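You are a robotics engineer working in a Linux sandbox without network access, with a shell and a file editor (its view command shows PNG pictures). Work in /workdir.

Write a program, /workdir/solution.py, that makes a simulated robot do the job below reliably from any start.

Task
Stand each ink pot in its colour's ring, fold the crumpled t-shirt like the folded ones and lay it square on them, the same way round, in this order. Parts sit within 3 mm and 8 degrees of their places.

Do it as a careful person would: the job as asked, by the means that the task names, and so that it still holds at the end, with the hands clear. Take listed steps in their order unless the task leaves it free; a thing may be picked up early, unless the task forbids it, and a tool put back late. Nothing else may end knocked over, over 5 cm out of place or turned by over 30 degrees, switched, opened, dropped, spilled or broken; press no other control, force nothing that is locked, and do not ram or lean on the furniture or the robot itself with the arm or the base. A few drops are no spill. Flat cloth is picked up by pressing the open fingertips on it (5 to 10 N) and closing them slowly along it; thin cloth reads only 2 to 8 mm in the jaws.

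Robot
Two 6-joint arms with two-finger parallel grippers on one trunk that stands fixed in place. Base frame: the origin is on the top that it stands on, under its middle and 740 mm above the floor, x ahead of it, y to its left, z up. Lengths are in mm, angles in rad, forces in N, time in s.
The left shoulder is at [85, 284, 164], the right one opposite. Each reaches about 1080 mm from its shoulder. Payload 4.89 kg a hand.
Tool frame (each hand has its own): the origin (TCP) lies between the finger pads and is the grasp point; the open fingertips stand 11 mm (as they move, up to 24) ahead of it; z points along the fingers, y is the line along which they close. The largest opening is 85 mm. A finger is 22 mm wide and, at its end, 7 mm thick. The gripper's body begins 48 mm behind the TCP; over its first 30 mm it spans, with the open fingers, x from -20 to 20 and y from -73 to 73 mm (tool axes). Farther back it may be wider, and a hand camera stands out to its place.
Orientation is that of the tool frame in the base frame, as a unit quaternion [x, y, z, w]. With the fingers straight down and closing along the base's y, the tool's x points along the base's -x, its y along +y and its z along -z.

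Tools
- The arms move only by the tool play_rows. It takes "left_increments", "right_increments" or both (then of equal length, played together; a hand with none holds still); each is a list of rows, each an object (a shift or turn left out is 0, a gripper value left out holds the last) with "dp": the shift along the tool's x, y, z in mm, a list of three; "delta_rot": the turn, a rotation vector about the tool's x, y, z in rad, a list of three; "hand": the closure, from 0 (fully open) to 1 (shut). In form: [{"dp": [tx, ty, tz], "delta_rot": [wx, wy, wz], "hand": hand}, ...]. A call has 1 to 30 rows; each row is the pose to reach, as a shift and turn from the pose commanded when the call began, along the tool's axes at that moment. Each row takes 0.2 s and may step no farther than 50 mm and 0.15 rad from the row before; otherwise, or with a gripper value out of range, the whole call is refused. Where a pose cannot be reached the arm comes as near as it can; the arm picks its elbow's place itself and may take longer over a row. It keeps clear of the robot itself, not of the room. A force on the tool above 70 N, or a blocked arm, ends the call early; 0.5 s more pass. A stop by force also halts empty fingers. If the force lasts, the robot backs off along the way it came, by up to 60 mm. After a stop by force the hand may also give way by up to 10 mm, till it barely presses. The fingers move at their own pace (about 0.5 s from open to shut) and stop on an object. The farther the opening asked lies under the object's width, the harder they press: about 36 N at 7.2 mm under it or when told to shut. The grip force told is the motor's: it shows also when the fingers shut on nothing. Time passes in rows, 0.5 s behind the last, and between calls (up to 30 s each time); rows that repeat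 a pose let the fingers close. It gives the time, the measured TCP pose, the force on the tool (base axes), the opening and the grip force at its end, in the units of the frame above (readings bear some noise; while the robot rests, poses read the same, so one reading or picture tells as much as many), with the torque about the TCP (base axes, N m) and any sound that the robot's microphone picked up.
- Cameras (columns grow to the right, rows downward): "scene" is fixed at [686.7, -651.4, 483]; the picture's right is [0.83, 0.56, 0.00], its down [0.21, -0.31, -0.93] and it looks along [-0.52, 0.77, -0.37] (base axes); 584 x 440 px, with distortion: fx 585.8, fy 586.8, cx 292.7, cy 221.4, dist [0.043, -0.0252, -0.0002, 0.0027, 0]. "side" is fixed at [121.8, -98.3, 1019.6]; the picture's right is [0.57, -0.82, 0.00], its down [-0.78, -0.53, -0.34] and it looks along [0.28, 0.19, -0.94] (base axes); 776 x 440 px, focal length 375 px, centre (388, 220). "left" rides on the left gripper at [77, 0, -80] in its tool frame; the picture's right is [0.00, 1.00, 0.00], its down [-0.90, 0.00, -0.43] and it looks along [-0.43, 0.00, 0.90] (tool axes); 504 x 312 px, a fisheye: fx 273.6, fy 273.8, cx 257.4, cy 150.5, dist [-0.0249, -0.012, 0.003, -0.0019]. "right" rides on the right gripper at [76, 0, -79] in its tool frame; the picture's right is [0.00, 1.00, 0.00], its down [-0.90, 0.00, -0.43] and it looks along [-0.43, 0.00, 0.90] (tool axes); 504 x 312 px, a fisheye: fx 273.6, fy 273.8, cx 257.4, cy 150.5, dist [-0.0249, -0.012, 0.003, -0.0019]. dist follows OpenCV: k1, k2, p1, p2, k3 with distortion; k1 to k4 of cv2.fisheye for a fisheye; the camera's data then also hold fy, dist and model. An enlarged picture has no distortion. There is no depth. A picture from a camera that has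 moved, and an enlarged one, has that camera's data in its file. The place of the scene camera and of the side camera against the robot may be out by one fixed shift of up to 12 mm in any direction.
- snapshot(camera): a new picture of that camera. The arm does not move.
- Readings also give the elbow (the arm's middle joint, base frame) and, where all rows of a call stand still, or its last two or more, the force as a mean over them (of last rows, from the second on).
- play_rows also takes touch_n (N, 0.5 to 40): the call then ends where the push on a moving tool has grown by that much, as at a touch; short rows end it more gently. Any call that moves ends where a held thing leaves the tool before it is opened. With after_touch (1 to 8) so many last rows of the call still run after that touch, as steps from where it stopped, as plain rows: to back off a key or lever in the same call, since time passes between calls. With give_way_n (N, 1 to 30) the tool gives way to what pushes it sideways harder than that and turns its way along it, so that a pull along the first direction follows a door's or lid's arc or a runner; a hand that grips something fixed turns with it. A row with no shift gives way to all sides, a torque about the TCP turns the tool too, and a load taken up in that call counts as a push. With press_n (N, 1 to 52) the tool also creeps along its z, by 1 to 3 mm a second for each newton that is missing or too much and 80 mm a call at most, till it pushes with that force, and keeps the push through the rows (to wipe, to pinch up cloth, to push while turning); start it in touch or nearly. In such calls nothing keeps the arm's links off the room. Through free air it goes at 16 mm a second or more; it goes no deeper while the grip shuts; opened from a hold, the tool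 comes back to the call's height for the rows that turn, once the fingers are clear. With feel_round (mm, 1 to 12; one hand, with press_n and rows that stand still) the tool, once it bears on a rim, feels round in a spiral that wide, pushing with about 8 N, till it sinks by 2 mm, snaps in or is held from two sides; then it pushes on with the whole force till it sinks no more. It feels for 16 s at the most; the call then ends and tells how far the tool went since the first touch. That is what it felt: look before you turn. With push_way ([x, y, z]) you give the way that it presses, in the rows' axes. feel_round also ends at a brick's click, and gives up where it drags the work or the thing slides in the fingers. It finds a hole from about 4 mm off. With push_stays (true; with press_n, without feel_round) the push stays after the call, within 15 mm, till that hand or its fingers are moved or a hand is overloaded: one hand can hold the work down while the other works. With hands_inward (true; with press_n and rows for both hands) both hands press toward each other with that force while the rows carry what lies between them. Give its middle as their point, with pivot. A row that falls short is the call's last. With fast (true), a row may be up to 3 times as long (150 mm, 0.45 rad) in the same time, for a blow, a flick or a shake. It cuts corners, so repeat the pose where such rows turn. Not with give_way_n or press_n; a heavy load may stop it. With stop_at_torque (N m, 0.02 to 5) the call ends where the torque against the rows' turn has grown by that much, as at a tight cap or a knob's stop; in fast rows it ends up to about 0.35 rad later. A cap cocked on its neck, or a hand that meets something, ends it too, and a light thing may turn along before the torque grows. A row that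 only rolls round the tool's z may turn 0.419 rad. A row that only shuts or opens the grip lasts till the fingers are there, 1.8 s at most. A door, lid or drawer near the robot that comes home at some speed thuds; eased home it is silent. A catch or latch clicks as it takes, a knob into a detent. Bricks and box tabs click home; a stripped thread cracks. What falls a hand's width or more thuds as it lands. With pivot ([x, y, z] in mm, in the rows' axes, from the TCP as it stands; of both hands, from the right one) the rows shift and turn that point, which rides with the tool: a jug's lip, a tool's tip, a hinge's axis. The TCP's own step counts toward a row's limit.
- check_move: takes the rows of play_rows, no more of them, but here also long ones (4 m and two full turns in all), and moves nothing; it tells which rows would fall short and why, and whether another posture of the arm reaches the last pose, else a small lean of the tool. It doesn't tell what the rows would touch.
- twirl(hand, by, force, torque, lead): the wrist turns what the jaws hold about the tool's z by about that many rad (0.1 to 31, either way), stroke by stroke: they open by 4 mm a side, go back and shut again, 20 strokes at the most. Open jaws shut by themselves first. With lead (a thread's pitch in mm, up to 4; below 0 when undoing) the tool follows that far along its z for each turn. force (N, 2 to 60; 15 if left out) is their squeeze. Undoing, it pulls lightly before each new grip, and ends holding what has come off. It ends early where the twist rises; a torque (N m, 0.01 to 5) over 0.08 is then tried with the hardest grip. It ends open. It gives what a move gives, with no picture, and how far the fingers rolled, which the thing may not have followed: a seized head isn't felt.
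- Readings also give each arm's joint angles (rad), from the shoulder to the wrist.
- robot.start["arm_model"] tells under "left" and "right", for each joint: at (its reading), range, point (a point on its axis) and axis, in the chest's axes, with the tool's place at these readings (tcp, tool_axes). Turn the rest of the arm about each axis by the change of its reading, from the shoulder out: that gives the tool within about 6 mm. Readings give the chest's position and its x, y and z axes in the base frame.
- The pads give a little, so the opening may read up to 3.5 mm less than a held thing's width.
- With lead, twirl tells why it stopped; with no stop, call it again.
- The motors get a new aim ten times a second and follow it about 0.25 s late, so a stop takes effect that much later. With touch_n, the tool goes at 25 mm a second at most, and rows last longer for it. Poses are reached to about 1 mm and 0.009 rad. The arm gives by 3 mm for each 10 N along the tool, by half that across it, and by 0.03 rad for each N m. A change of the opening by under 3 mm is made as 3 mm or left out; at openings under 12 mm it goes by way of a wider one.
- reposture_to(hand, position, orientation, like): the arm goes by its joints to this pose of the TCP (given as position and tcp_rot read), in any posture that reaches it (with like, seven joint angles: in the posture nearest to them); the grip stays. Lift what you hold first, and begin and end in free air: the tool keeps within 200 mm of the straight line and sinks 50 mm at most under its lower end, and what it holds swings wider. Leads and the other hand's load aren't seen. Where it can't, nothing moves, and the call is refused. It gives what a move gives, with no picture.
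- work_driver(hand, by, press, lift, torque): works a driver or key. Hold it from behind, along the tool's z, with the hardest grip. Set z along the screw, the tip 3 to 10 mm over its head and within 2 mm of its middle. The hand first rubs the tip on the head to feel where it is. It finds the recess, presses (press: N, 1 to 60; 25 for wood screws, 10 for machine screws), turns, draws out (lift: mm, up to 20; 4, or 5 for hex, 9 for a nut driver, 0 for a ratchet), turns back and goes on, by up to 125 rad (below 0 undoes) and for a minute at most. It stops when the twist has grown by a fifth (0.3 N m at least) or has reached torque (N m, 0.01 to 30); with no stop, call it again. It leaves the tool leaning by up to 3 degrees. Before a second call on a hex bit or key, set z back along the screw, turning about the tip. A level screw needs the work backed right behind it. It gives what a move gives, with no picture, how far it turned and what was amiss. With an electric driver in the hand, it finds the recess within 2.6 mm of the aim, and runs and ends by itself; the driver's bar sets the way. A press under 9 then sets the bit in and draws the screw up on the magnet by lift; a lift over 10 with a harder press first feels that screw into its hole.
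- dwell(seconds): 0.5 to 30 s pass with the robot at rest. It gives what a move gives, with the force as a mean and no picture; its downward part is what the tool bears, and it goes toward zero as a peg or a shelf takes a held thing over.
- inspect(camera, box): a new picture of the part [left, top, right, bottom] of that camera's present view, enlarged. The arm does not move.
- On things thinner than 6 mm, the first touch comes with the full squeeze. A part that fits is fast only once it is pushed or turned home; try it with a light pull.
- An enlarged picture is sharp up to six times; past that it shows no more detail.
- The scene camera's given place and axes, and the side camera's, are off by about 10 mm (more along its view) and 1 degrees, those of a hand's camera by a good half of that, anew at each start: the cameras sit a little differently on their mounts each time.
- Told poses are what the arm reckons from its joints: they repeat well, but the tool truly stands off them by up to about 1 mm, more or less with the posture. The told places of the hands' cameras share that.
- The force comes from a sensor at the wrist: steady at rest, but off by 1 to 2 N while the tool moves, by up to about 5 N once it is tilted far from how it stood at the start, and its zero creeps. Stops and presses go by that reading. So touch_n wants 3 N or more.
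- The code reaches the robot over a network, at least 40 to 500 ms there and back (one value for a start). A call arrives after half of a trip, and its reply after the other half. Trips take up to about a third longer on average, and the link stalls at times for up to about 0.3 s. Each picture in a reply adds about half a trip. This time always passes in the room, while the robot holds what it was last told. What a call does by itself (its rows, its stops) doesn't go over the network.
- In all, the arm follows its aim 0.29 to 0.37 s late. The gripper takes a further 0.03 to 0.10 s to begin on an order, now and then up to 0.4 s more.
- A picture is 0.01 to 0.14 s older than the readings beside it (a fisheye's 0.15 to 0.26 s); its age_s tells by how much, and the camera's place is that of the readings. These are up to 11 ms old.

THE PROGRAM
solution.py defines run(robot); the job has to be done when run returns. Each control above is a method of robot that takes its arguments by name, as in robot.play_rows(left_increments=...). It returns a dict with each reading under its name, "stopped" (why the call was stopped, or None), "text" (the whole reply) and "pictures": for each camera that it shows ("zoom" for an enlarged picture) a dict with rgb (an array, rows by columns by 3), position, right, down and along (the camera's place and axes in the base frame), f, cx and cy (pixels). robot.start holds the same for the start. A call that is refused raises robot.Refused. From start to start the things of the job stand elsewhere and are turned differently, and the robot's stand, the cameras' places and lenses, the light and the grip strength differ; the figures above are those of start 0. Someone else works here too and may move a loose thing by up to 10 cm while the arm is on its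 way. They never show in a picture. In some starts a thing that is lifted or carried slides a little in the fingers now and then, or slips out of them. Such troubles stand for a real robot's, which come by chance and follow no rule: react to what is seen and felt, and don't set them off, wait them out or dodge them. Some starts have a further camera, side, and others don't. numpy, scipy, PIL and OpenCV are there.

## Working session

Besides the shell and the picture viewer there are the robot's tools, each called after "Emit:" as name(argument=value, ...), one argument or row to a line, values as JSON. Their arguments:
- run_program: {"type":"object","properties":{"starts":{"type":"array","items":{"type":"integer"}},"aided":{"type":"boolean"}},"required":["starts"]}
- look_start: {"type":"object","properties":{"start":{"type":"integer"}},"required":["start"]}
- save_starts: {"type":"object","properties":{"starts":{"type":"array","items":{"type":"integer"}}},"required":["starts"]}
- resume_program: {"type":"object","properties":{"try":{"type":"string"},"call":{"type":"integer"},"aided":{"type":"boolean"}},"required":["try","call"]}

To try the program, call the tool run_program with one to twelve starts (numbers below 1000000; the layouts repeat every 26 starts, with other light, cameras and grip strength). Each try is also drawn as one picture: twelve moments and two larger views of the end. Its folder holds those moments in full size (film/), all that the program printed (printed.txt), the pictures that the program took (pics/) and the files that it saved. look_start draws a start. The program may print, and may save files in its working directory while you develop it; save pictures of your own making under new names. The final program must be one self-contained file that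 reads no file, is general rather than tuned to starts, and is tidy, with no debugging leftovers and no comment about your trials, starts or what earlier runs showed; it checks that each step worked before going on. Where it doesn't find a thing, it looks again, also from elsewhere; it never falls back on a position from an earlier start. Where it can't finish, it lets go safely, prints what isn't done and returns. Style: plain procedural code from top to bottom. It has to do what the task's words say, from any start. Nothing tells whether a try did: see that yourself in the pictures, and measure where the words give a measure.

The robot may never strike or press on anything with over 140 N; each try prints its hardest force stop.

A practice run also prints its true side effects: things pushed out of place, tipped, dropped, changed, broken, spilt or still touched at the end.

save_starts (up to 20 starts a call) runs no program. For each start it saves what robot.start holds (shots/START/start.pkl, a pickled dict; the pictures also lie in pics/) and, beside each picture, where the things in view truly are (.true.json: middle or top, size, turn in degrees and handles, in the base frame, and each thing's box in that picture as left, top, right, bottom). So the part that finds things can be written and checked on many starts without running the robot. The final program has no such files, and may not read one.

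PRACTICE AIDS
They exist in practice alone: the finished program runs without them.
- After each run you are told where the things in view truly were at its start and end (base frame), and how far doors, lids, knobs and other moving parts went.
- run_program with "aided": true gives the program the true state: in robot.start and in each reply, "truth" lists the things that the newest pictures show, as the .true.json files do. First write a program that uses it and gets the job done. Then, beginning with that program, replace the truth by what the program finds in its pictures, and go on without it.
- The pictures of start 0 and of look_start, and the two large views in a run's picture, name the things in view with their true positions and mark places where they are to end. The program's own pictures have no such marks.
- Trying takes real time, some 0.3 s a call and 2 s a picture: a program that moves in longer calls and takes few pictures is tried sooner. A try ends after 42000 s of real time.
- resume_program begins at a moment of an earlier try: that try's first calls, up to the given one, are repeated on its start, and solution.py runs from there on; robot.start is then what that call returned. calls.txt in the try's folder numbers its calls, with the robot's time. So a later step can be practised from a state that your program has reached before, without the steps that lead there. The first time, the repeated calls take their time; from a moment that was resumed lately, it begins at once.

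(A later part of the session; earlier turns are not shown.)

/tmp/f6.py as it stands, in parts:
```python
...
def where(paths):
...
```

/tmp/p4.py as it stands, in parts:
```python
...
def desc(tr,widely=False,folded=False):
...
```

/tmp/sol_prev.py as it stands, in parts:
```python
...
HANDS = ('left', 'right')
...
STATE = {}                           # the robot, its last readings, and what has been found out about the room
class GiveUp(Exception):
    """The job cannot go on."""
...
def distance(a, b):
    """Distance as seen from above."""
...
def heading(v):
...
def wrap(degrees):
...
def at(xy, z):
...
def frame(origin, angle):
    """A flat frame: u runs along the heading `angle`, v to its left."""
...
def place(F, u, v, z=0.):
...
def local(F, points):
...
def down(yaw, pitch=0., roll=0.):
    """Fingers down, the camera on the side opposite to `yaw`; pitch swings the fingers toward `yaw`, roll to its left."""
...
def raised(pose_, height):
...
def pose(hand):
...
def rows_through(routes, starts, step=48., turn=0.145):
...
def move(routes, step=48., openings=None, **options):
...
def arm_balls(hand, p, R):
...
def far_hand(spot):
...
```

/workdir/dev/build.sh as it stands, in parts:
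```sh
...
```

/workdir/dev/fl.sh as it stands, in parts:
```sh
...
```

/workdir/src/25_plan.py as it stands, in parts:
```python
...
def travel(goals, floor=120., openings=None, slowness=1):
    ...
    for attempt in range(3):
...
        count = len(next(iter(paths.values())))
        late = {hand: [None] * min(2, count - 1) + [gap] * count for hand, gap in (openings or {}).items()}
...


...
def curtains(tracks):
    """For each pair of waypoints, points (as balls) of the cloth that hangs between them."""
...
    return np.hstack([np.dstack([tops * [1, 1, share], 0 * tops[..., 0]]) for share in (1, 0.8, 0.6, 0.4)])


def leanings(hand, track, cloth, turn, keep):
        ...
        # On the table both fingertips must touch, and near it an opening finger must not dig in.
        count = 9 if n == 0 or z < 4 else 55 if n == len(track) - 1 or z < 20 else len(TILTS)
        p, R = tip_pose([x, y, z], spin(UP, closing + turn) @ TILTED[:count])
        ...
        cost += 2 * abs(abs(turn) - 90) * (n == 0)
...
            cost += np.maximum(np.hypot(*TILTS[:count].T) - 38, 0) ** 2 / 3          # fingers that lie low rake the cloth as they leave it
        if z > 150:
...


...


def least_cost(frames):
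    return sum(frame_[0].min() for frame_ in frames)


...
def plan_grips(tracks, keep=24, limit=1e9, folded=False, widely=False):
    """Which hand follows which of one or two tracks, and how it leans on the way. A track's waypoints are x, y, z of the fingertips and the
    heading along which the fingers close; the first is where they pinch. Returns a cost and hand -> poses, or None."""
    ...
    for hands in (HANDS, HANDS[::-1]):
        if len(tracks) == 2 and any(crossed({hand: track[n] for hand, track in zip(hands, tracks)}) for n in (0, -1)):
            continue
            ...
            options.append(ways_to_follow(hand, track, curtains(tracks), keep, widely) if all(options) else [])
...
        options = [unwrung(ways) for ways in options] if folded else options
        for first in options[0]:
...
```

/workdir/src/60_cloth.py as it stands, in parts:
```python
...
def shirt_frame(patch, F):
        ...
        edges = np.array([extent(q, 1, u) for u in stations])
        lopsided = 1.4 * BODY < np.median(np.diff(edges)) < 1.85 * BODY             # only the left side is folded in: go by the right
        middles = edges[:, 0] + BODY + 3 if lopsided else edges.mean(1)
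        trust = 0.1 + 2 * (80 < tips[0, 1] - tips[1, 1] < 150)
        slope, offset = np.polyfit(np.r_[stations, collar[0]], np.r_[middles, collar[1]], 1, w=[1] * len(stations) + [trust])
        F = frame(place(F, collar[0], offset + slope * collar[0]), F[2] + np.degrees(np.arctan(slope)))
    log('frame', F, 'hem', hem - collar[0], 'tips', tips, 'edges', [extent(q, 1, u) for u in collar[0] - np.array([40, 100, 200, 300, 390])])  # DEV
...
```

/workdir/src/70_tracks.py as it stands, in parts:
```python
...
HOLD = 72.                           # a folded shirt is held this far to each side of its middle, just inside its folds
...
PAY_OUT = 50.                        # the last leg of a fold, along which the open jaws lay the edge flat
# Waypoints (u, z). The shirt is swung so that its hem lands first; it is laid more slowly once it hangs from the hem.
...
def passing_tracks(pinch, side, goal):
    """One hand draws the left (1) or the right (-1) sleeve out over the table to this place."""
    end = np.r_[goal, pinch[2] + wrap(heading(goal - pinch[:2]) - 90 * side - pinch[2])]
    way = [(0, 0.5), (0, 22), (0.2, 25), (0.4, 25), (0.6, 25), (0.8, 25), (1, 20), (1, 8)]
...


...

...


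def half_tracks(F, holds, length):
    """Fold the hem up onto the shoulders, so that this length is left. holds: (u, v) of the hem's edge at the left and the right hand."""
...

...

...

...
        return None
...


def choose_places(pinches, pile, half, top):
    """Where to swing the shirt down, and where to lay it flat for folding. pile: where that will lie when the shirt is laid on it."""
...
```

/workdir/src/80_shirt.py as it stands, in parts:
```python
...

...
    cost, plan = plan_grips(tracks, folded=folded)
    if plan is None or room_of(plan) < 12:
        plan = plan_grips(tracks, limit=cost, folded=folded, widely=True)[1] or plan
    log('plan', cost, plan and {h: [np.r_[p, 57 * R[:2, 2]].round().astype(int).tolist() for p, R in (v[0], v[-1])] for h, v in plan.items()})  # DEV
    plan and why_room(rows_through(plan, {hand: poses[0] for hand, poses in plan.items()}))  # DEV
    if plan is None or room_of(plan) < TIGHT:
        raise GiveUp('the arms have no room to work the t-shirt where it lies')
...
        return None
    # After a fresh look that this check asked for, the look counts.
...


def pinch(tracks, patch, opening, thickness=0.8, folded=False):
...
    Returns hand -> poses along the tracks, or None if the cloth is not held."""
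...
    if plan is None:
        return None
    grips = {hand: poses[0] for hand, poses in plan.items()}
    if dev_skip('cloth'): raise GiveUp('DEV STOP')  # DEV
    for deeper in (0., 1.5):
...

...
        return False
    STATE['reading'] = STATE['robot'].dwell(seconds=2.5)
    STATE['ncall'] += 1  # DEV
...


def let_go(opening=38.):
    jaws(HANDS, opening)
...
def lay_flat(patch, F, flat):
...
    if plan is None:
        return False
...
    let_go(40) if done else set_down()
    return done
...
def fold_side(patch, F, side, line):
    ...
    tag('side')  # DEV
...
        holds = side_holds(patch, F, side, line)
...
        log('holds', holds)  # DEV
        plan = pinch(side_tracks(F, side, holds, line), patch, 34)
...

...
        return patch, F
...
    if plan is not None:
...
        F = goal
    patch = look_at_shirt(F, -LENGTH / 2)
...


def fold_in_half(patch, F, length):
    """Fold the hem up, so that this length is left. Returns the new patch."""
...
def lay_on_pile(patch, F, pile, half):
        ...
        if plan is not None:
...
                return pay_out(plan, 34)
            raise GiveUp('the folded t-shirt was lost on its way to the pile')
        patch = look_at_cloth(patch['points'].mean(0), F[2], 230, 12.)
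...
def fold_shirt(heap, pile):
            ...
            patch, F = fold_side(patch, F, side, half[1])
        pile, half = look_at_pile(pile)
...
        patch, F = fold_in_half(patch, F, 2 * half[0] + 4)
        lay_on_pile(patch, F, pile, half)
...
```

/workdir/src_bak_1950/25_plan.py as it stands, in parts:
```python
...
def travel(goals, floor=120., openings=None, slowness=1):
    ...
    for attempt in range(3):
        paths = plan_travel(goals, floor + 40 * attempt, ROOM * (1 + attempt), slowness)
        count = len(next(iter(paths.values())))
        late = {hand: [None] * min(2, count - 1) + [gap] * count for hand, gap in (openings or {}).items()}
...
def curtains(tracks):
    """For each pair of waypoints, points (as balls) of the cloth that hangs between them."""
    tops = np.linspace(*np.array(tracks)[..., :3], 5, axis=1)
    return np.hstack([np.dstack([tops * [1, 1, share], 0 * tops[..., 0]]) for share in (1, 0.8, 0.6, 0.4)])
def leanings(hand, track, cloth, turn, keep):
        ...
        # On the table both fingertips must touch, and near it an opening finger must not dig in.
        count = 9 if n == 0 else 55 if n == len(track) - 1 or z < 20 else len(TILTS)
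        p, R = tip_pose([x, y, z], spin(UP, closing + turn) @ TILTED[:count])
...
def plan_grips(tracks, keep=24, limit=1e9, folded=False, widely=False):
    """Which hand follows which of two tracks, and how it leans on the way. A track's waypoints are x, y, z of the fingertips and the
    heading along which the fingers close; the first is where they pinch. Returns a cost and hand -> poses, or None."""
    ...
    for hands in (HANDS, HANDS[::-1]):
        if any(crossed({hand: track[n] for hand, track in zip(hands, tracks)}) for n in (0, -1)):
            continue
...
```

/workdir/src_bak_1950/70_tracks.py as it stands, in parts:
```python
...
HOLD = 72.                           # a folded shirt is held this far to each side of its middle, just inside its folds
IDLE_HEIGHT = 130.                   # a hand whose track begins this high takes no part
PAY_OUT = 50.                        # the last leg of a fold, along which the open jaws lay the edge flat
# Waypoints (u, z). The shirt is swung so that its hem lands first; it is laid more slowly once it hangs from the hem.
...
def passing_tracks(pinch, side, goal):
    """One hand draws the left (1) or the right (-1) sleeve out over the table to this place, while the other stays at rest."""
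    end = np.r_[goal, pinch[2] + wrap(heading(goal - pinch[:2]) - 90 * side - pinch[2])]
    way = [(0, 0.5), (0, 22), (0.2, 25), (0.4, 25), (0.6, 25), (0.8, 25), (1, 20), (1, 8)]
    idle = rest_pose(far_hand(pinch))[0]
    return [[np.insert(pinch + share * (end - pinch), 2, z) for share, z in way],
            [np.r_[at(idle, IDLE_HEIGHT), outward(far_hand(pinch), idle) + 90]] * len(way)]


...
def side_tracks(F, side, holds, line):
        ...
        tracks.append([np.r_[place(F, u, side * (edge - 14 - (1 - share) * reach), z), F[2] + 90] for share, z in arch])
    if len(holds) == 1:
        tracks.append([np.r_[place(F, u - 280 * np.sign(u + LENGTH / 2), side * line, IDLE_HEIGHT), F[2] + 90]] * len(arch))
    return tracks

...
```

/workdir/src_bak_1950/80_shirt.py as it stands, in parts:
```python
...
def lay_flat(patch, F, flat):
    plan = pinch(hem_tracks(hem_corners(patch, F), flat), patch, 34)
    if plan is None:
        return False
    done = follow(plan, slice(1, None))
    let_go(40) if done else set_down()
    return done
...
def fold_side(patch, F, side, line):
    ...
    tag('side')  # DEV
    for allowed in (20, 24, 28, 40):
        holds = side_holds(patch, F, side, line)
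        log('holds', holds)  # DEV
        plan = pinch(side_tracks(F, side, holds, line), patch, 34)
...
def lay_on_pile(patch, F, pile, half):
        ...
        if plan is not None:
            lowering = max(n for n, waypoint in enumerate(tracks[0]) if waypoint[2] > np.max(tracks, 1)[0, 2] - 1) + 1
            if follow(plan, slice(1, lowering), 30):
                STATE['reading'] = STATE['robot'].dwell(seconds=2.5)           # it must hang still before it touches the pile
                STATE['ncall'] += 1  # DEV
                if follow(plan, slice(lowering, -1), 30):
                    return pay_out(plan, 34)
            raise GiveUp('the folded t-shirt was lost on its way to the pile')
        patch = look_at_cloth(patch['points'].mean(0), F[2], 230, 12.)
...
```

```bash
cd /workdir; python3 - <<'EOF'
def edit(p, *pairs):
    s=open(p).read()
    for a,b in pairs:
        assert s.count(a)==1, (p,a,s.count(a))
        s=s.replace(a,b)
    open(p,'w').write(s)
edit('src/25_plan.py',
("""        paths = plan_travel(goals, floor + 40 * attempt, ROOM * (1 + attempt), slowness)
""","""        nearly = attempt == 1 and all(np.linalg.norm(pose(hand)[0] - goal[0]) < 70 for hand, goal in goals.items())
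        paths = plan_travel(goals, 0 if nearly else floor + 40 * attempt, ROOM * (1 + attempt), slowness)
"""),
("tops = np.linspace(*np.array(tracks)[..., :3], 5, axis=1)","tops = np.linspace(*np.array(tracks)[[0, -1], :, :3], 5, axis=1)"),
("count = 9 if n == 0 else 55","count = 9 if n == 0 or z < 4 else 55"),
("        if n == len(track) - 1 and z < 35:","        if n == len(track) - 1 and 4 < z < 35:"),
("def least_cost(frames):",'''def resting(hand, count):
    """The leanings of a hand that stays at rest."""
    p, R = rest_pose(hand)
    return [(np.zeros(1), np.zeros(1, int), p[None], R[None], arm_balls(hand, p, R)[0][:, None, SHOULDER_BALLS:])] * count


def least_cost(frames):'''),
('''    """Which hand follows which of two tracks, and how''','''    """Which hand follows which of one or two tracks, and how'''),
("        if any(crossed({hand","        if len(tracks) == 2 and any(crossed({hand"),
("        options = [unwrung(ways)","        if len(tracks) == 1:\n            options.append([resting(hands[1], len(tracks[0]))])\n        options = [unwrung(ways)"),
)
edit('src/70_tracks.py',
("IDLE_HEIGHT = 130.                   # a hand whose track begins this high takes no part\n","AWKWARD = 220.                       # a plan that costs more than this would fold the cloth untidily\n"),
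("over the table to this place, while the other stays at rest.","over the table to this place."),
("""    idle = rest_pose(far_hand(pinch))[0]
    return [[np.insert(pinch + share * (end - pinch), 2, z) for share, z in way],
            [np.r_[at(idle, IDLE_HEIGHT), outward(far_hand(pinch), idle) + 90]] * len(way)]
""","""    return [[np.insert(pinch + share * (end - pinch), 2, z) for share, z in way]]
"""),
("""    if len(holds) == 1:
        tracks.append([np.r_[place(F, u - 280 * np.sign(u + LENGTH / 2), side * line, IDLE_HEIGHT), F[2] + 90]] * len(arch))
""",""),
("def half_tracks(",'''def shifting_tracks(F, goal):
    """Press on the folded strip near both ends of its leading side, and slide it from one frame to the other."""
    lead = 45 * np.sign(local(F, place(goal, -LENGTH / 2, 0))[1])
    frames = np.linspace(F, frame(goal, F[2] + wrap(goal[2] - F[2])), 4)
    return [[np.r_[place(G, u, lead, z), G[2]] for G in frames] for u, z in ((80 - LENGTH, 0), (-60, 1.5))]


def half_tracks('''),
("def choose_places(",'''def strip_place(F, pile, half, top):
    """Where to slide the strip that lies at F so that it can be folded in half and lifted with ease; None if it is best left there."""
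    def finishing(G):
        return [half_tracks(G, [(-LENGTH - 2, HOLD - 6), (-LENGTH - 2, 6 - HOLD)], 2 * half[0]),
                packet_tracks(frame(place(G, -2 * half[0], 0), G[2]), pile, half, top)]

    def costs(G):
        return np.array([plan_grips(tracks, 12)[0] for tracks in finishing(G)])

    here = costs(F)
    log('strip here', here)  # DEV
    if here[0] < AWKWARD:
        return None
    frames = free_frames([(-LENGTH, half[1]), (-40, half[1]), (0, 60)], [(-LENGTH, 15, half[1])], STATE['blocks'])
    frames = [(cost, G) for cost, G in frames if abs(wrap(G[2] - F[2])) < 45 and abs(local(F, place(G, -LENGTH / 2, 0))[0] + LENGTH / 2) < 70
              and distance(F, G) < 260]
    goal = best_frame(frames, finishing, 36) if frames else F
    log('strip there', goal, costs(goal))  # DEV
    return goal if costs(goal).sum() < here.sum() - 60 else None


def choose_places('''),
)
s=open('src/80_shirt.py').read()
a=s.index("def pinch("); b=s.index("    if dev_skip('cloth')")
s=s[:a]+'''def approach(tracks, patch, opening, folded=False):
    """Bring the hands over where the tracks begin. Returns hand -> poses along the tracks, or None if the cloth no longer lies as
    `patch` says."""
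    cost, plan = plan_grips(tracks, folded=folded)
    if plan is None or room_of(plan) < 12:
        plan = plan_grips(tracks, limit=cost, folded=folded, widely=True)[1] or plan
    log('plan', cost, plan and {h: [np.r_[p, 57 * R[:2, 2]].round().astype(int).tolist() for p, R in (v[0], v[-1])] for h, v in plan.items()})  # DEV
    plan and why_room(rows_through(plan, {hand: poses[0] for hand, poses in plan.items()}))  # DEV
    if plan is None or room_of(plan) < TIGHT:
        raise GiveUp('the arms have no room to work the t-shirt where it lies')
    busy = list(plan)[:len(tracks)]
    if travel({hand: raised(poses[0], 50 * (hand in busy)) for hand, poses in plan.items()}, 100, dict.fromkeys(HANDS, opening)):
        return None
    # After a fresh look that this check asked for, the look counts.
    STATE['looked again'] = not STATE['looked again'] and has_moved(min(busy), patch, plan[min(busy)][0][0])
    return None if STATE['looked again'] else {hand: plan[hand] for hand in busy}


def pinch(tracks, patch, opening, thickness=0.8, folded=False):
    """Pinch the cloth's edge where the tracks begin. A hand that gets less than `thickness` tries again, deeper.
    Returns hand -> poses along the tracks, or None if the cloth is not held."""
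    plan = approach(tracks, patch, opening, folded)
    if plan is None:
        return None
    grips = {hand: poses[0] for hand, poses in plan.items()}
'''+s[b:]
open('src/80_shirt.py','w').write(s)
edit('src/80_shirt.py',
("def let_go(",'''def carry(plan, tracks, step, end=None):
    """Follow a plan with a halt before the cloth is lowered: it must hang still when it touches down."""
    heights = np.array(tracks[0])[:, 2]
    lowering = np.flatnonzero(heights > heights.max() - 35)[-1] + 1
    if not follow(plan, slice(1, lowering), step):
        return False
    STATE['reading'] = STATE['robot'].dwell(seconds=2.5)
    STATE['ncall'] += 1  # DEV
    return follow(plan, slice(lowering, end), step)


def let_go('''),
("""    plan = pinch(hem_tracks(hem_corners(patch, F), flat), patch, 34)
    if plan is None:
        return False
    done = follow(plan, slice(1, None))
""","""    tracks = hem_tracks(hem_corners(patch, F), flat)
    plan = pinch(tracks, patch, 34)
    if plan is None:
        return False
    done = carry(plan, tracks, 45)
"""),
("""            lowering = max(n for n, waypoint in enumerate(tracks[0]) if waypoint[2] > np.max(tracks, 1)[0, 2] - 1) + 1
            if follow(plan, slice(1, lowering), 30):
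                STATE['reading'] = STATE['robot'].dwell(seconds=2.5)           # it must hang still before it touches the pile
                STATE['ncall'] += 1  # DEV
                if follow(plan, slice(lowering, -1), 30):
                    return pay_out(plan, 34)
""","""            if carry(plan, tracks, 30, -1):
                return pay_out(plan, 34)
"""),
("""    for allowed in (20, 24, 28, 40):
        holds = side_holds(patch, F, side, line)
""","""    for allowed in (20, 20, 24, 28, 40):
        holds = side_holds(patch, F, side, line)
        if plan_grips(side_tracks(F, side, holds, line))[0] > AWKWARD:
            holds = [max(holds, key=lambda hold: hold[1])]                     # one hand folds the sleeve in, and then the hem
"""),
("def fold_in_half(",'''def shift_strip(patch, F, pile, half):
    """Slide the shirt with its sides folded in to where there is room for the last fold, if it lacks that. Returns its patch and frame."""
    tag('shift')  # DEV
    goal = strip_place(F, pile, half, PILE_TOP)
    if goal is None or room_of(plan_grips(shifting_tracks(F, goal))[1] or {hand: [pose(hand)] for hand in HANDS}) < TIGHT:
        return patch, F
    plan = approach(shifting_tracks(F, goal), patch, 0)
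    if plan is not None:
        move({hand: [raised(poses[0], 12), *poses] for hand, poses in plan.items()}, [40, 6, 12, 14, 14])
        move({hand: [raised(pose(hand), 45)] for hand in plan})
        F = goal
    patch = look_at_shirt(F, -LENGTH / 2)
    return patch, shirt_frame(patch, F)[0]


def fold_in_half('''),
("""        pile, half = look_at_pile(pile)
        patch, F = fold_in_half""","""        pile, half = look_at_pile(pile)
        patch, F = shift_strip(patch, F, pile, half)
        patch, F = fold_in_half"""),
)
EOF
grep -n IDLE src/*; dev/build.sh
python3 - <<'EOF'
import glob
for f in sorted(glob.glob('/workdir/runs/039*/log.txt')+glob.glob('/workdir/runs/040*/log.txt')+glob.glob('/workdir/runs/038*/log.txt')+glob.glob('/workdir/runs/049*/log.txt')):
    L=open(f).read().splitlines(); o=[]
    for i,l in enumerate(L):
        if l.startswith('holds'): o.append((l.count('[')-1,[x for x in L[i:] if x.startswith('plan ')][0].split()[1]))
    print(int(f[23:-8])%26,o,end=' | ')
EOF
cat > /tmp/p5.py <<'EOF'
exec(open('/tmp/p4.py').read())
for n,f in ((15,(324,-184.5,-79)),(21,(359,-182,-72.7)),(12,(410,-120,-70)),(16,(486,-84,-45)),(1,(622,48,-43)),(22,(427,261,30))):
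    pinches,home,half=setup(n); berth=berth_of(home,half); STATE['blocks']=[STATE['blocks'][0],(berth,half,42.)]
    F=np.array(f,float); t0=time.time(); G=strip_place(F,berth,half,42.); t=time.time()-t0
    fin=lambda G:[desc(half_tracks(G,[(-432,66),(-432,-66)],218)),desc(packet_tracks(frame(place(G,-218,0),G[2]),berth,half,42.),folded=True)]
    print(n,f,fin(F),int(t))
    if G is not None: print('    ->',G,fin(G),'slide',desc(shifting_tracks(F,G)),[local(F,place(G,u,0)).round()-[u,0] for u in (-350,-60)],flush=True)
EOF
export OMP_NUM_THREADS=1; echo; python3 /tmp/p5.py
```

```text
built
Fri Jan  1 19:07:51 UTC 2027
3 [(2, '0.0'), (2, '38.3')] | 6 [] | 7 [(2, '0.0'), (2, '108.8')] | 8 [(2, '94.5'), (2, '0.0')] | 9 [(2, '0.0'), (2, '72.6')] | 10 [(2, '73.2'), (2, '0.0')] | 17 [(2, '0.0'), (2, '99.1')] | 18 [(2, '0.0'), (2, '105.6')] | 19 [(2, '0.0'), (2, '106.8')] | 20 [(2, '0.0'), (2, '112.7')] | 22 [(2, '446.4'), (2, '40.7')] | 25 [(2, '0.0'), (2, '93.8')] | 0 [(2, '68.8'), (2, '0.0')] | 3 [(2, '0.0'), (2, '48.7')] | 4 [(2, '90.5'), (2, '0.0')] | 5 [(2, '0.0'), (2, '59.5')] | 6 [(2, '90.2'), (2, '0.0')] | 7 [(2, '60.7'), (2, '0.0')] | 13 [(2, '93.7'), (2, '0.0')] | 17 [(2, '78.6'), (2, '0.0')] | 18 [(2, '87.1'), (2, '0.0')] | 19 [(2, '72.4'), (2, '0.0')] | 23 [(2, '134.0'), (2, '0.0')] | 24 [(2, '0.0'), (2, '93.8')] | 0 [] | 3 [(2, '0.0'), (2, '47.4')] | 4 [(2, '86.5'), (2, '0.0')] | 5 [(2, '0.0'), (2, '64.6')] | 24 [(2, '0.0'), (2, '63.0')] | 25 [(2, '0.0'), (2, '101.2')] | 3 [(2, '0.0'), (2, '96.7')] | 5 [(2, '0.0'), (2, '59.4')] | 24 [(2, '0.0'), (2, '60.6')] | 3 [] | 5 [(2, '0.0'), (2, '75.3')] | 24 [(2, '0.0'), (2, '103.3')] | 1 [(2, '56.6'), (2, '617.4')] | 2 [] | 12 [(2, '102.9'), (2, '314.2')] | 15 [(2, '70.0'), (2, '559.9')] | 16 [(2, '115.0'), (2, '961.2')]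 | 21 [(2, '49.2'), (2, '925.8')] | 
15 (324, -184.5, -79) [(576, 11, [(20, 45, 42), (0, 19, 19)]), (159, 24, [(0, 45, 0), (0, 0, 20)])] 22
    -> [505. -55. -40.] [(395, 14, [(0, 45, 24), (0, 20, 9)]), (39, 30, [(0, 9, 0), (0, 9, 20)])] slide (31, 33, [(0, 19, 45), (0, 0, 0)]) [array([-15., -18.]), array([-79., 165.])]
21 (359, -182, -72.7) [(427, 15, [(20, 31, 42), (0, 9, 9)]), (124, 27, [(0, 45, 0), (0, 9, 20)])] 20
    -> [535. -10. -30.] [(325, 16, [(20, 45, 20), (0, 20, 10)]), (36, 30, [(0, 9, 0), (0, 10, 20)])] slide (76, 29, [(20, 20, 45), (0, 0, 0)]) [array([-19., -18.]), array([-96., 178.])]
12 (410, -120, -70) [(999, 1, [(0, 32, 42), (0, 10, 24)]), (62, 29, [(0, 20, 0), (0, 10, 20)])] 24
    -> [550.   5. -30.] [(287, 17, [(20, 45, 20), (0, 20, 17)]), (43, 30, [(0, 0, 0), (0, 20, 20)])] slide (35, 39, [(0, 20, 45), (0, 0, 0)]) [array([ 12., -51.]), array([-56., 136.])]
16 (486, -84, -45) [(590, 12, [(0, 45, 31), (0, 20, 0)]), (51, 31, [(0, 20, 0), (0, 9, 20)])] 18
    -> [565.  50. -10.] [(233, 26, [(65, 45, 9), (0, 20, 10)]), (48, 30, [(0, 9, 0), (0, 10, 20)])] slide (91, 24, [(0, 31, 9), (0, 0, 20)]) [array([ 24., -50.]), array([-28., 116.])]
1 (622, 48, -43) [(277, 16, [(0, 20, 20), (0, 0, 9)]), (35, 30, [(0, 9, 0), (0, 9, 20)])] 17
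    -> [475.  20. -80.] [(115, 23, [(0, 31, 24), (0, 0, 15)]), (43, 31, [(0, 20, 10), (0, 9, 24)])] slide (2, 59, [(0, 9, 9), (0, 0, 0)]) [array([-18.,  90.]), array([-76., -85.])]
22 (427, 261, 30) [(422, 12, [(0, 9, 15), (0, 31, 24)]), (315, 22, [(0, 20, 17), (0, 45, 46)])] 17
    -> [370. 395.  70.] [(88, 27, [(0, 0, 15), (0, 32, 24)]), (314, 22, [(0, 20, 17), (0, 45, 46)])] slide (30, 30, [(0, 20, 10), (0, 20, 20)]) [array([100., -80.]), array([ 32., 106.])]
```

```bash
cd /workdir; cat > /tmp/ed.py <<'EOF'
def edit(p, *pairs):
    s=open(p).read()
    for a,b in pairs:
        assert s.count(a)==1, (p,a,s.count(a))
        s=s.replace(a,b)
    open(p,'w').write(s)
EOF
python3 - <<'EOF'
exec(open('/tmp/ed.py').read())
edit('src/70_tracks.py',
('''    """Press on the folded strip near both ends of its leading side, and slide it from one frame to the other."""
    lead = 45 * np.sign(local(F, place(goal, -LENGTH / 2, 0))[1])
    frames = np.linspace(F, frame(goal, F[2] + wrap(goal[2] - F[2])), 4)
    return [[np.r_[place(G, u, lead, z), G[2]] for G in frames] for u, z in ((80 - LENGTH, 0), (-60, 1.5))]
''','''    """Press on the folded strip near both ends, each on the side that leads, and slide it from one frame to the other."""
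    frames = np.linspace(F, frame(goal, F[2] + wrap(goal[2] - F[2])), 4)
    spots = [(u, np.clip(2 * local(F, place(goal, u, 0))[1], -45, 45), z) for u, z in ((70 - LENGTH, 0), (-60, 1.5))]
    return [[np.r_[place(G, *spot), G[2]] for G in frames] for spot in spots]
'''),
("""    frames = [(cost, G) for cost, G in frames if abs(wrap(G[2] - F[2])) < 45 and abs(local(F, place(G, -LENGTH / 2, 0))[0] + LENGTH / 2) < 70
              and distance(F, G) < 260]
    goal = best_frame(frames, finishing, 36) if frames else F
""","""    frames = [(cost + distance(F, G) / 4, G) for cost, G in frames if distance(F, G) < 260 and abs(wrap(G[2] - F[2])) < 45]
    goal = best_frame(frames, lambda G: finishing(G) + [shifting_tracks(F, G)], 36) if frames else F
"""))
edit('src/80_shirt.py',
("    if goal is None or room_of(plan_grips(shifting_tracks(F, goal))[1] or {hand: [pose(hand)] for hand in HANDS}) < TIGHT:","    if goal is None:"),
("        if plan_grips(side_tracks(F, side, holds, line))[0] > AWKWARD:\n","        if plan_grips(side_tracks(F, side, holds, line))[0] > AWKWARD:\n"))
EOF
dev/build.sh; export OMP_NUM_THREADS=1; python3 /tmp/p5.py; sed -n '/def play_rows/,/^    def /p' dev/fake.py | head -120
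```

```text
built
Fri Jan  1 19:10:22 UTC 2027
15 (324, -184.5, -79) [(576, 11, [(20, 45, 42), (0, 19, 19)]), (159, 24, [(0, 45, 0), (0, 0, 20)])] 32
    -> [ 370. -175.  -70.] [(391, 16, [(20, 31, 42), (0, 10, 10)]), (113, 29, [(0, 45, 0), (0, 10, 20)])] slide (39, 33, [(0, 31, 32), (0, 0, 0)]) [array([ 4., -8.]), array([ 0., 38.])]
21 (359, -182, -72.7) [(427, 15, [(20, 31, 42), (0, 9, 9)]), (124, 27, [(0, 45, 0), (0, 9, 20)])] 32
12 (410, -120, -70) [(999, 1, [(0, 32, 42), (0, 10, 24)]), (62, 29, [(0, 20, 0), (0, 10, 20)])] 29
    -> [385. -10. -80.] [(236, 19, [(0, 45, 35), (0, 20, 15)]), (67, 29, [(0, 19, 0), (0, 0, 20)])] slide (11, 44, [(0, 20, 9), (0, 0, 0)]) [array([-107.,   75.]), array([-111.,   25.])]
16 (486, -84, -45) [(590, 12, [(0, 45, 31), (0, 20, 0)]), (51, 31, [(0, 20, 0), (0, 9, 20)])] 25
    -> [385. -10. -80.] [(236, 19, [(0, 45, 35), (0, 20, 15)]), (67, 29, [(0, 19, 0), (0, 0, 20)])] slide (48, 35, [(0, 45, 20), (0, 0, 0)]) [array([-60., 182.]), array([-113.,   15.])]
1 (622, 48, -43) [(277, 16, [(0, 20, 20), (0, 0, 9)]), (35, 30, [(0, 9, 0), (0, 9, 20)])] 19
    -> [550.  20. -60.] [(120, 25, [(0, 45, 24), (0, 20, 15)]), (35, 30, [(0, 9, 0), (0, 9, 20)])] slide (2, 60, [(0, 9, 9), (0, 0, 0)]) [array([-18.,  33.]), array([-31., -52.])]
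22 (427, 261, 30) [(422, 12, [(0, 9, 15), (0, 31, 24)]), (315, 22, [(0, 20, 17), (0, 45, 46)])] 19
    -> [370. 365.  70.] [(92, 26, [(0, 0, 15), (0, 32, 24)]), (313, 22, [(0, 20, 17), (0, 45, 46)])] slide (16, 28, [(0, 0, 10), (0, 9, 10)]) [array([  85., -106.]), array([17., 80.])]
    def play_rows(s, left_increments=None, right_increments=None, **o):
        M = s.M; r = s.r = dict(s.r); lim = 3 if o.get('fast') else 1; P = {}; r['stopped'] = None; had = len(s.cloth)
        for h, rows in (('left', left_increments), ('right', right_increments)):
            if not rows: continue
            p0, R0 = s.pose(h); P[h] = [(p0, R0)]
            assert len(rows) <= 30
            for w in rows:
                p, R = p0 + R0 @ w['dp'], R0 @ Rotation.from_rotvec(w['delta_rot']).as_matrix()
                assert np.linalg.norm(p - P[h][-1][0]) <= 50*lim and M['angle_between'](R, P[h][-1][1]) <= .15*lim, 'step'
                if h in s.held and p[2] < 47 and o.get('touch_n'): p[2] = 47; r['stopped'] = 'touch'
                tag = M['STATE'].get('tag'); tip = p + 24 * R[:, 2]; step = p - P[h][-1][0]; step[2] = 0
                if tag == 'fetch' and o.get('touch_n') and tip[2] < 44: p[2] += 44 - tip[2]; r['stopped'] = 'touch'
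                if tag == 'fetch' and tip[2] < 50 and M['outside'](tip, s.pile, [110, 91]) == 0: s.pile[:2] += .97 * step[:2]
                if tag == 'return' and tip[2] < 12 and M['outside'](tip, s.pile, [110, 91]) < 14 and step[:2] @ (s.pile[:2] - p[:2]) > 0:
                    s.pile[:2] += step[:2]
                    if s.stage == 6: s.shirt += step
                if tag == 'heap' and len(s.cloth) == 1 and len(P) == 1 and h in s.cloth: s.shirt += step; s.drag = True
                P[h].append((p, R))
                if h in s.held: s.pots[s.held[h]] = p - [0, 0, 42]
                if 'hand' in w:
                    r[h+'_width'] = 85*(1-w['hand']); near = [c for c, q in s.pots.items() if np.linalg.norm(q + [0, 0, 42] - p) < 8]
                    if w['hand'] < 1: s.held.pop(h, 0); s.cloth.discard(h)
                    elif near: s.held[h] = near[0]; r[h+'_width'] = 31.6
                    elif tag == 'fetch': pass
                    else: s.cloth.add(h); r[h+'_width'] = 8. if s.stage == 5 else 2.8
            r[h+'_position'] = p.tolist(); r[h+'_tcp_rot'] = Rotation.from_matrix(R).as_quat().tolist()
        if had and not s.cloth and s.drag: s.drag = None
        elif had and not s.cloth and M['STATE'].get('tag') not in ('fetch', 'return', 'pile'): s.release()
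        n = max(map(len, P.values())); keep = M['STATE']['walls']; M['true_room'](); room = M['room_along']({h: P[h][1:] for h in P}); M['STATE']['walls'] = keep
        if room < 8: print('   LOW', M['START'], 'call', M['STATE'].get('ncall', 0)+1, round(room), M['STATE'].get('tag'))
        r['time_s'] = round(r['time_s'] + .2*(n-1) + .7, 1)
        return r
    def dwell(s, seconds): return s.r
```

```bash
cd /workdir; python3 - <<'EOF'
exec(open('/tmp/ed.py').read())
edit('src/70_tracks.py',
("np.clip(2 * local(F, place(goal, u, 0))[1], -45, 45)","np.clip(local(F, place(goal, [u, -LENGTH / 2], 0))[:, 1].sum(), -45, 45)"),
("(cost + distance(F, G) / 4, G)","(cost + distance(F, G) / 15, G)"))
edit('src/25_plan.py',("- 38, 0) ** 2 / 3 ","- 30, 0) ** 2 / 4 "))
edit('dev/fake.py',("                P[h].append((p, R))\n","""                if tag == 'shift' and tip[2] < 12: s.press.setdefault(h, []).append(tip[:2].copy())
                P[h].append((p, R))
"""),("elif tag == 'fetch': pass","elif tag in ('fetch', 'shift'): pass"),
("had = len(s.cloth)\n","had = len(s.cloth); s.press = {}\n"),
("        if had and not s.cloth and s.drag:","""        if len(s.press) == 2 and len(s.press['left']) > 3:
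            a, b = (np.array([s.press[h][k] for h in ('left', 'right')]) for k in (0, -1)); d = M['heading'](b[1] - b[0]) - M['heading'](a[1] - a[0])
            s.slide(a.mean(0), b.mean(0), d)
        if had and not s.cloth and s.drag:"""))
EOF
dev/build.sh; export OMP_NUM_THREADS=1; python3 /tmp/p5.py; sed -n '/def release/,/^    def /p' dev/fake.py; grep -n "s.shirt\b" dev/fake.py | cut -c1-220
```

```text
built
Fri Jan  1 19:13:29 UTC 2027
15 (324, -184.5, -79) [(651, 9, [(20, 45, 35), (0, 19, 24)]), (159, 24, [(0, 45, 0), (0, 0, 20)])] 28
    -> [505. -55. -40.] [(395, 14, [(0, 45, 24), (0, 20, 9)]), (39, 30, [(0, 9, 0), (0, 9, 20)])] slide (32, 34, [(0, 19, 45), (0, 0, 0)]) [array([-15., -18.]), array([-79., 165.])]
21 (359, -182, -72.7) [(490, 12, [(20, 31, 35), (0, 9, 9)]), (124, 27, [(0, 45, 0), (0, 9, 20)])] 29
    -> [280. -55. -90.] [(469, 15, [(20, 45, 35), (0, 20, 17)]), (124, 24, [(0, 31, 10), (0, 0, 24)])] slide (24, 27, [(0, 20, 20), (0, 0, 0)]) [array([-129.,   66.]), array([-142.,  -20.])]
12 (410, -120, -70) [(1010, 1, [(0, 32, 35), (0, 10, 24)]), (62, 29, [(0, 20, 0), (0, 10, 20)])] 30
    -> [385. -10. -80.] [(237, 19, [(0, 45, 31), (0, 20, 15)]), (67, 29, [(0, 19, 0), (0, 0, 20)])] slide (11, 44, [(0, 20, 9), (0, 0, 0)]) [array([-107.,   75.]), array([-111.,   25.])]
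16 (486, -84, -45) [(591, 12, [(0, 45, 31), (0, 20, 0)]), (51, 31, [(0, 20, 0), (0, 9, 20)])] 27
    -> [385. -10. -80.] [(237, 19, [(0, 45, 31), (0, 20, 15)]), (67, 29, [(0, 19, 0), (0, 0, 20)])] slide (48, 35, [(0, 45, 20), (0, 0, 0)]) [array([-60., 182.]), array([-113.,   15.])]
1 (622, 48, -43) [(277, 16, [(0, 20, 20), (0, 0, 9)]), (35, 30, [(0, 9, 0), (0, 9, 20)])] 20
    -> [550.  35. -70.] [(103, 24, [(0, 32, 20), (0, 0, 20)]), (35, 30, [(0, 10, 0), (0, 10, 20)])] slide (2, 56, [(0, 9, 10), (0, 0, 0)]) [array([ -6., 100.]), array([-37., -31.])]
22 (427, 261, 30) [(422, 12, [(0, 9, 15), (0, 31, 24)]), (315, 22, [(0, 20, 17), (0, 45, 46)])] 18
    -> [370. 410.  70.] [(88, 26, [(0, 10, 15), (0, 20, 24)]), (310, 22, [(0, 20, 17), (0, 45, 46)])] slide (16, 28, [(0, 0, 10), (0, 9, 10)]) [array([107., -67.]), array([ 39., 119.])]
    def release(s):
        tips = [s.pose(h)[0] + 24 * s.pose(h)[1][:, 2] for h in ('left', 'right')]; s.stage += 1; K = s.M['STATE']['kept']
        full = [(-430, 0), (-430, 150), (-170, 157), (-130, 198), (-70, 190), (-12, 90), (0, 57), (-12, 0)]; strip = [(-430, 0), (-430, 91), (-12, 91), (0, 57), (-12, 0)]; pk = [(-219, 0), (-219, 91)] + strip[2:]
        F = frame(place(K['flat'], 215, 0), K['flat'][2])
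        if s.stage == 1: s.shape(K['swung'], *[[(-140, 0), (-140, 150), (60, 160), (100, 215), (135, 210), (135, 0)]] * 2)
        if s.stage in (2, 3, 4, 5): s.shape(F, *[(full, full), (strip, full), (strip, strip), (pk, pk)][s.stage - 2])
        if s.stage == 6: s.shape(frame(place(s.pile, 110, 0), s.pile[2]), pk, pk, 52)
    def play_rows(s, left_increments=None, right_increments=None, **o):
15:        s.shirt = place(frame(t['centre'], heading(oc[3] - oc[2])) if t else frame(place(s.T, 307, 216), s.T[2] - 65), *np.load('/workdir/dev/heap.npy').T, 8)
17:    def shape(s, F, half_l, half_r, z=4): s.shirt = place(F, *np.array(half_l + [(u, -v) for u, v in half_r[::-1]], float).T, z)
40:                    if s.stage == 6: s.shirt += step
41:                if tag == 'heap' and len(s.cloth) == 1 and len(P) == 1 and h in s.cloth: s.shirt += step; s.drag = True
76:        fill(s.shirt, (218, 211, 198))
```

```bash
cd /workdir; python3 - <<'EOF'
exec(open('/tmp/ed.py').read())
edit('src/70_tracks.py',("(cost + distance(F, G) / 15, G)","(cost / 4 + distance(F, G) / 15, G)"))
edit('dev/fake.py',
("    def release(s):\n","""    def slide(s, a, b, d):
        F = frame(place(s.M['STATE']['kept']['flat'], 215, 0), s.M['STATE']['kept']['flat'][2]); q = s.M['local'](frame(a, 0), F)
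        s.Fs = frame(place(frame(b, d), *q), F[2] + d); s.stage -= 1; s.release(); print('   slid to', s.Fs.round())
    def release(s, single=False):
        if single and s.M['STATE'].get('tag') == 'side' and not getattr(s, 'part', 0):
            s.part = 1; K = s.M['STATE']['kept']; part = [(-430, 0), (-430, 150), (-330, 152), (-170, 91), (-12, 91), (0, 57), (-12, 0)]
            full = [(-430, 0), (-430, 150), (-170, 157), (-130, 198), (-70, 190), (-12, 90), (0, 57), (-12, 0)]; strip = [(-430, 0), (-430, 91), (-12, 91), (0, 57), (-12, 0)]
            return s.shape(frame(place(K['flat'], 215, 0), K['flat'][2]), *([part, full] if s.stage == 2 else [strip, part]))
        s.part = 0
"""),
("        F = frame(place(K['flat'], 215, 0), K['flat'][2])\n        if s.stage == 1","        F = getattr(s, 'Fs', frame(place(K['flat'], 215, 0), K['flat'][2]))\n        if s.stage == 1"),
("not in ('fetch', 'return', 'pile'): s.release()","not in ('fetch', 'return', 'pile'): s.release(had == 1)"))
EOF
dev/build.sh; export OMP_NUM_THREADS=1; time python3 dev/fake.py 2 | tail -12; W=200 dev/fl.sh /tmp/fake_start2/log.txt | sed -n '/^sleeves/,/^end/p' | grep -vE "^look|piles|sliding|FETCHED|^pile|moved"
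```

```text
built
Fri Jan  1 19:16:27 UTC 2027Traceback (most recent call last):
  File "/workdir/dev/fake.py", line 101, in <module>
    M['run'](f); print(n, 'pile', local(f.T, f.pile).round(), 'time', f.r['time_s'], 'stage', f.stage, 'cpu', round(time.time() - t0), flush=True)
    ~~~~~~~~^^^
  File "solution.py", line 2104, in run
    stand_pots(pictures, rack, np.vstack([patch['outline'][::8], patch['points'][::150]]) if patch else np.zeros((0, 2)))
    ~~~~~~~~~~^^^^^^^^^^^^^^^^^^^^^^^^^^^^^^^^^^^^^^^^^^^^^^^^^^^^^^^^^^^^^^^^^^^^^^^^^^^^^^^^^^^^^^^^^^^^^^^^^^^^^^^^^^^
  File "solution.py", line 1327, in stand_pots
    move_pots(hands, colours, pots, heap)
    ~~~~~~~~~^^^^^^^^^^^^^^^^^^^^^^^^^^^^
  File "solution.py", line 1300, in move_pots
    if R is not None and seat_pot(hand, k, colours[k], R):
                         ~~~~~~~~^^^^^^^^^^^^^^^^^^^^^^^^
  File "solution.py", line 1193, in seat_pot
    carry(hand, over_ring(ring, R))
    ~~~~~^^^^^^^^^^^^^^^^^^^^^^^^^^
TypeError: carry() missing 1 required positional argument: 'step'

real	0m15.259s
user	0m14.651s
sys	0m0.505s
```

```bash
cd /workdir; sed -i 's/\bcarry(plan, tracks/hang_and_lower(plan, tracks/' src/80_shirt.py; cat src/[0-9]*.py dev/devlib.py | grep -oE "^def [a-z_0-9]+" | sort | uniq -d; dev/build.sh; export OMP_NUM_THREADS=1; time python3 dev/fake.py 2 | tail -12; W=200 dev/fl.sh /tmp/fake_start2/log.txt | sed -n '/^sleeves/,/^end/p' | grep -vE "^look|piles|sliding|FETCHED|^pile|moved"
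```

```text
built
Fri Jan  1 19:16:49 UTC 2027
   slid to [356. -56. -80.]
   LOW 2 call 189 7 return
Done: the ink pots stand in their rings, and the t-shirt lies folded on the pile.
2 pile [363. 629.] time 380.8 stage 6 cpu 112
sleeves [[852.8, 588.1, 229.4], [688.3, 437.0, 17.1]] [1282.5, 1062.6]
plan 0.0 {'left': [[688, 437, 24, 0, 0], [607, 326, 32, 0, 0]], 'right': [[428, -729, 260, 0, 0], [428, -729, 260, 0, 0]]}
sleeves [[772.6, 477.0, 229.4], [606.5, 327.3, 12.5]] [1145.6, 925.8]
BEST [2363.3, [280.0, 20.0, -70.0]] of 143
BEST [593.7, [310.0, 5.0, -60.0]] of 788
plan 129.2 {'left': [[773, 477, 24, 0, 0], [547, 13, 38, -3, -24]], 'right': [[607, 323, 26, -2, 10], [205, -194, 33, -25, -14]]}
plan 350.1 {'left': [[368, 185, 26, -9, -5], [348, 246, 39, -14, 11]], 'right': [[136, 50, 27, -17, -10], [92, 146, 36, -18, 24]]}
      why left 44 {'wall2': [19, 26, [507.0, -161.0, 443.0]]}
frame [352.9, -180.9, -70.0] hem -429.0 tips [[-0.1, 53.3], [0.1, -53.6]] edges [[-143.1, 145.9], [-194.2, 194.5], [-156.4, 156.3], [-153.7, 153.8], [-151.2, 151.5]]
   flat? hem -429.0 edges [[-151.3, -152.0, -153.3, -153.7, -154.4, -155.3, -156.1], [151.4, 152.1, 153.1, 153.8, 154.4, 155.1, 156.1]] printed 0.0
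holds [[-409.2, 150.9], [-110.0, 196.4]]
plan 100.2 {'left': [[345, 243, 27, -7, 18], [251, 210, 41, -33, 6]], 'right': [[487, -15, 24, 0, 0], [323, -75, 42, 0, 0]]}
frame [351.4, -181.6, -71.6] hem -429.4 tips [[-1.0, 52.3], [1.0, -54.8]] edges [[-151.1, 91.3], [-196.4, 89.6], [-160.5, 87.6], [-160.1, 84.7], [-159.3, 82.7]]
holds [[-110.0, 198.4]]
plan 44.1 {'right': [[139, -128, 27, 6, -18], [310, -75, 44, 3, -9]], 'left': [[511, 584, 260, 0, 0], [511, 584, 260, 0, 0]]}
frame [352.0, -181.0, -71.4] hem -428.9 tips [[-1.5, 52.1], [1.5, -52.0]] edges [[-150.8, 91.6], [-197.1, 89.9], [-160.3, 87.3], [-160.0, 85.2], [-159.8, 83.1]]
holds [[-110.0, 199.0]]
plan 44.3 {'right': [[139, -128, 27, 6, -18], [310, -75, 44, 3, -9]], 'left': [[511, 584, 260, 0, 0], [511, 584, 260, 0, 0]]}
frame [357.1, -179.6, -72.8] hem -429.7 tips [[-2.6, 44.4], [2.9, -62.0]] edges [[-98.5, 84.1], [-101.6, 81.2], [-121.6, 76.8], [-164.3, 71.6], [-175.0, 68.0]]
holds [[-403.9, 174.8]]
plan 95.2 {'right': [[89, 142, 25, -12, 39], [244, 195, 43, -23, 24]], 'left': [[511, 584, 260, 0, 0], [511, 584, 260, 0, 0]]}
frame [352.6, -181.0, -70.1] hem -428.8 tips [[-0.4, 56.5], [0.6, -51.5]] edges [[-88.4, 94.3], [-89.2, 93.4], [-90.3, 92.3], [-91.0, 91.2], [-91.8, 90.4]]
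strip here [739.9, 174.5]
BEST [597.3, [355.0, -55.0, -80.0]] of 1551
strip there [355.0, -55.0, -80.0] [402.6, 63.3]
plan 30.2 {'left': [[284, 177, 26, -28, -10], [345, 309, 26, -19, -3]], 'right': [[375, -109, 26, 0, 0], [389, 12, 26, 0, 0]]}
frame [355.7, -54.5, -79.8] hem -428.6 tips [[0.1, 53.1], [-0.1, -52.7]] edges [[-91.3, 90.9], [-91.7, 91.3], [-91.0, 91.0], [-91.1, 90.7], [-90.5, 91.5]]
frame [355.8, -54.4, -79.8] hem -428.5 tips [[0.2, 52.8], [-0.2, -52.7]] edges [[-91.6, 90.6], [-91.8, 91.2], [-91.1, 91.0], [-91.0, 90.7], [-90.4, 91.6]]
juts 0.5 [75.6, -75.2]
plan 746.2 {'left': [[366, 365, 25, -19, -3], [432, -11, 51, -12, -31]], 'right': [[223, 328, 23, -33, 23], [279, -51, 52, 0, 0]]}
packet [-215.6, -89.6] [-0.9, 89.4]
plan 67.1 {'left': [[400, 155, 29, -19, -3], [851, 364, 98, 0, 0]], 'right': [[250, 128, 27, 0, 0], [745, 254, 100, 14, 14]]}
end [-107.4, -90.2] [108.3, 90.4] [110.4, 91.9]
real	1m52.574s
user	1m51.015s
sys	0m1.132s
```

```bash
cd /workdir; python3 - <<'EOF'
exec(open('/tmp/ed.py').read())
edit('src/60_cloth.py',
("""        lopsided = 1.4 * BODY < np.median(np.diff(edges)) < 1.85 * BODY             # only the left side is folded in: go by the right
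        middles = edges[:, 0] + BODY + 3 if lopsided else edges.mean(1)
        trust = 0.1 + 2 * (80 < tips[0, 1] - tips[1, 1] < 150)
        slope, offset = np.polyfit(np.r_[stations, collar[0]], np.r_[middles, collar[1]], 1, w=[1] * len(stations) + [trust])
""","""        # Where only the left side is folded in, go by the right. Where that is half folded in, the edges tell little.
        widths = (edges[:, 1] - edges[:, 0]) / BODY
        middles = np.where((1.35 < widths) & (widths < 1.85), edges[:, 0] + BODY + 3, edges.mean(1))
        trust = 0.1 + np.r_[abs(widths - 1.35) > 0.1, 2 * (80 < tips[0, 1] - tips[1, 1] < 150)]
        slope, offset = np.polyfit(np.r_[stations, collar[0]], np.r_[middles, collar[1]], 1, w=trust)
"""))
edit('src/70_tracks.py',("half_tracks(G, [(-LENGTH - 2, HOLD - 6), (-LENGTH - 2, 6 - HOLD)], 2 * half[0])","half_tracks(G, [(-LENGTH - 2, HOLD - 4), (-LENGTH - 2, 4 - HOLD)], 2 * half[0])"))
edit('src/80_shirt.py',("    plan and why_room(","    plan and log('   askew', {h: wrap(2 * (heading(v[0][1][:, 1]) - t[0][3])) / 2 for (h, v), t in zip(plan.items(), tracks)}, 'room', room_of(plan))  # DEV\n    plan and why_room("))
EOF
dev/build.sh; export OMP_NUM_THREADS=1; time python3 dev/fake.py 12 | tail -12; W=200 dev/fl.sh /tmp/fake_start12/log.txt | sed -n '/^holds/,/^end/p' | grep -vE "^look|piles|sliding|FETCHED|^pile|moved"
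```

```text
built
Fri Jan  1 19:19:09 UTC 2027
   slid to [386. -11. -80.]
   LOW 12 call 189 6 return
   LOW 12 call 190 6 return
Done: the ink pots stand in their rings, and the t-shirt lies folded on the pile.
12 pile [364. 629.] time 412.4 stage 6 cpu 127
holds [[-409.1, 151.1], [-110.0, 196.3]]
plan 46.5 {'left': [[365, 311, 27, -10, 17], [279, 262, 41, -33, 0]], 'right': [[550, 81, 24, 0, 0], [399, -6, 42, 0, 0]]}
   askew {'left': 0.0, 'right': 0.0} room 28.5
frame [445.7, -105.7, -61.5] hem -429.3 tips [[-1.2, 51.9], [1.2, -53.9]] edges [[-151.3, 90.9], [-196.8, 89.2], [-160.8, 86.9], [-160.4, 84.7], [-159.6, 83.3]]
holds [[-110.0, 198.9]]
plan 0.0 {'right': [[231, -97, 24, 0, 0], [388, -12, 42, 0, 0]], 'left': [[511, 584, 260, 0, 0], [511, 584, 260, 0, 0]]}
   askew {'right': 0.0} room 56.0
frame [446.2, -105.4, -61.9] hem -429.2 tips [[-1.8, 51.4], [1.8, -53.8]] edges [[-92.4, 90.0], [-94.2, 88.3], [-112.2, 85.1], [-153.1, 81.8], [-163.4, 78.9]]
holds [[-405.5, 163.6]]
plan 75.7 {'right': [[129, 171, 27, -14, 27], [254, 238, 43, -27, 19]], 'left': [[511, 584, 260, 0, 0], [511, 584, 260, 0, 0]]}
   askew {'right': 0.0} room 27.5
frame [445.0, -106.1, -62.2] hem -429.4 tips [[-2.4, 51.6], [2.3, -53.5]] edges [[-90.9, 91.7], [-93.6, 89.7], [-110.0, 86.0], [-153.3, 82.2], [-163.3, 78.9]]
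holds [[-405.2, 163.8]]
plan 75.7 {'right': [[129, 171, 27, -14, 27], [254, 238, 43, -27, 19]], 'left': [[511, 584, 260, 0, 0], [511, 584, 260, 0, 0]]}
   askew {'right': 0.0} room 27.4
frame [446.3, -105.3, -60.1] hem -428.7 tips [[-0.4, 55.2], [0.6, -51.8]] edges [[-89.1, 93.0], [-89.9, 93.3], [-90.3, 91.8], [-91.1, 91.1], [-91.8, 90.4]]
strip here [976.5, 79.5]
BEST [393.0, [385.0, -10.0, -80.0]] of 1752
strip there [385.0, -10.0, -80.0] [211.8, 61.9]
plan 26.3 {'left': [[317, 236, 26, -26, -15], [375, 354, 26, -19, -3]], 'right': [[455, -31, 25, 0, 0], [419, 57, 26, 0, 0]]}
   askew {'left': 0.0, 'right': 0.0} room 34.0
frame [384.8, -10.1, -80.0] hem -429.1 tips [[-0.7, 53.5], [0.7, -53.5]] edges [[-89.9, 91.8], [-90.8, 91.9], [-90.6, 91.4], [-91.2, 90.6], [-90.6, 91.2]]
frame [384.8, -10.1, -80.0] hem -429.1 tips [[-0.7, 53.5], [0.7, -53.5]] edges [[-89.9, 91.8], [-90.8, 91.9], [-90.6, 91.4], [-91.2, 90.6], [-90.6, 91.2]]
juts 0.1 [75.3, -75.3]
plan 244.2 {'left': [[404, 412, 23, -40, -7], [457, 32, 50, -3, -30]], 'right': [[247, 384, 25, -19, -3], [309, -12, 51, -3, 15]]}
   askew {'left': 0.0, 'right': 0.0} room 19.2
      why left 19 {'block0': [19, 0, [404.0, 412.0, 23.0]]}
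packet [-215.9, -89.1] [-1.7, 90.2]
plan 92.4 {'left': [[426, 199, 29, -10, -2], [862, 374, 98, 0, 0]], 'right': [[276, 172, 29, 10, 2], [753, 262, 100, 21, 22]]}
   askew {'left': 0.0, 'right': 0.0} room 25.6
end [-107.7, -90.6] [108.4, 90.2] [110.6, 91.9]
real	2m7.622s
user	2m5.505s
sys	0m1.119s
```

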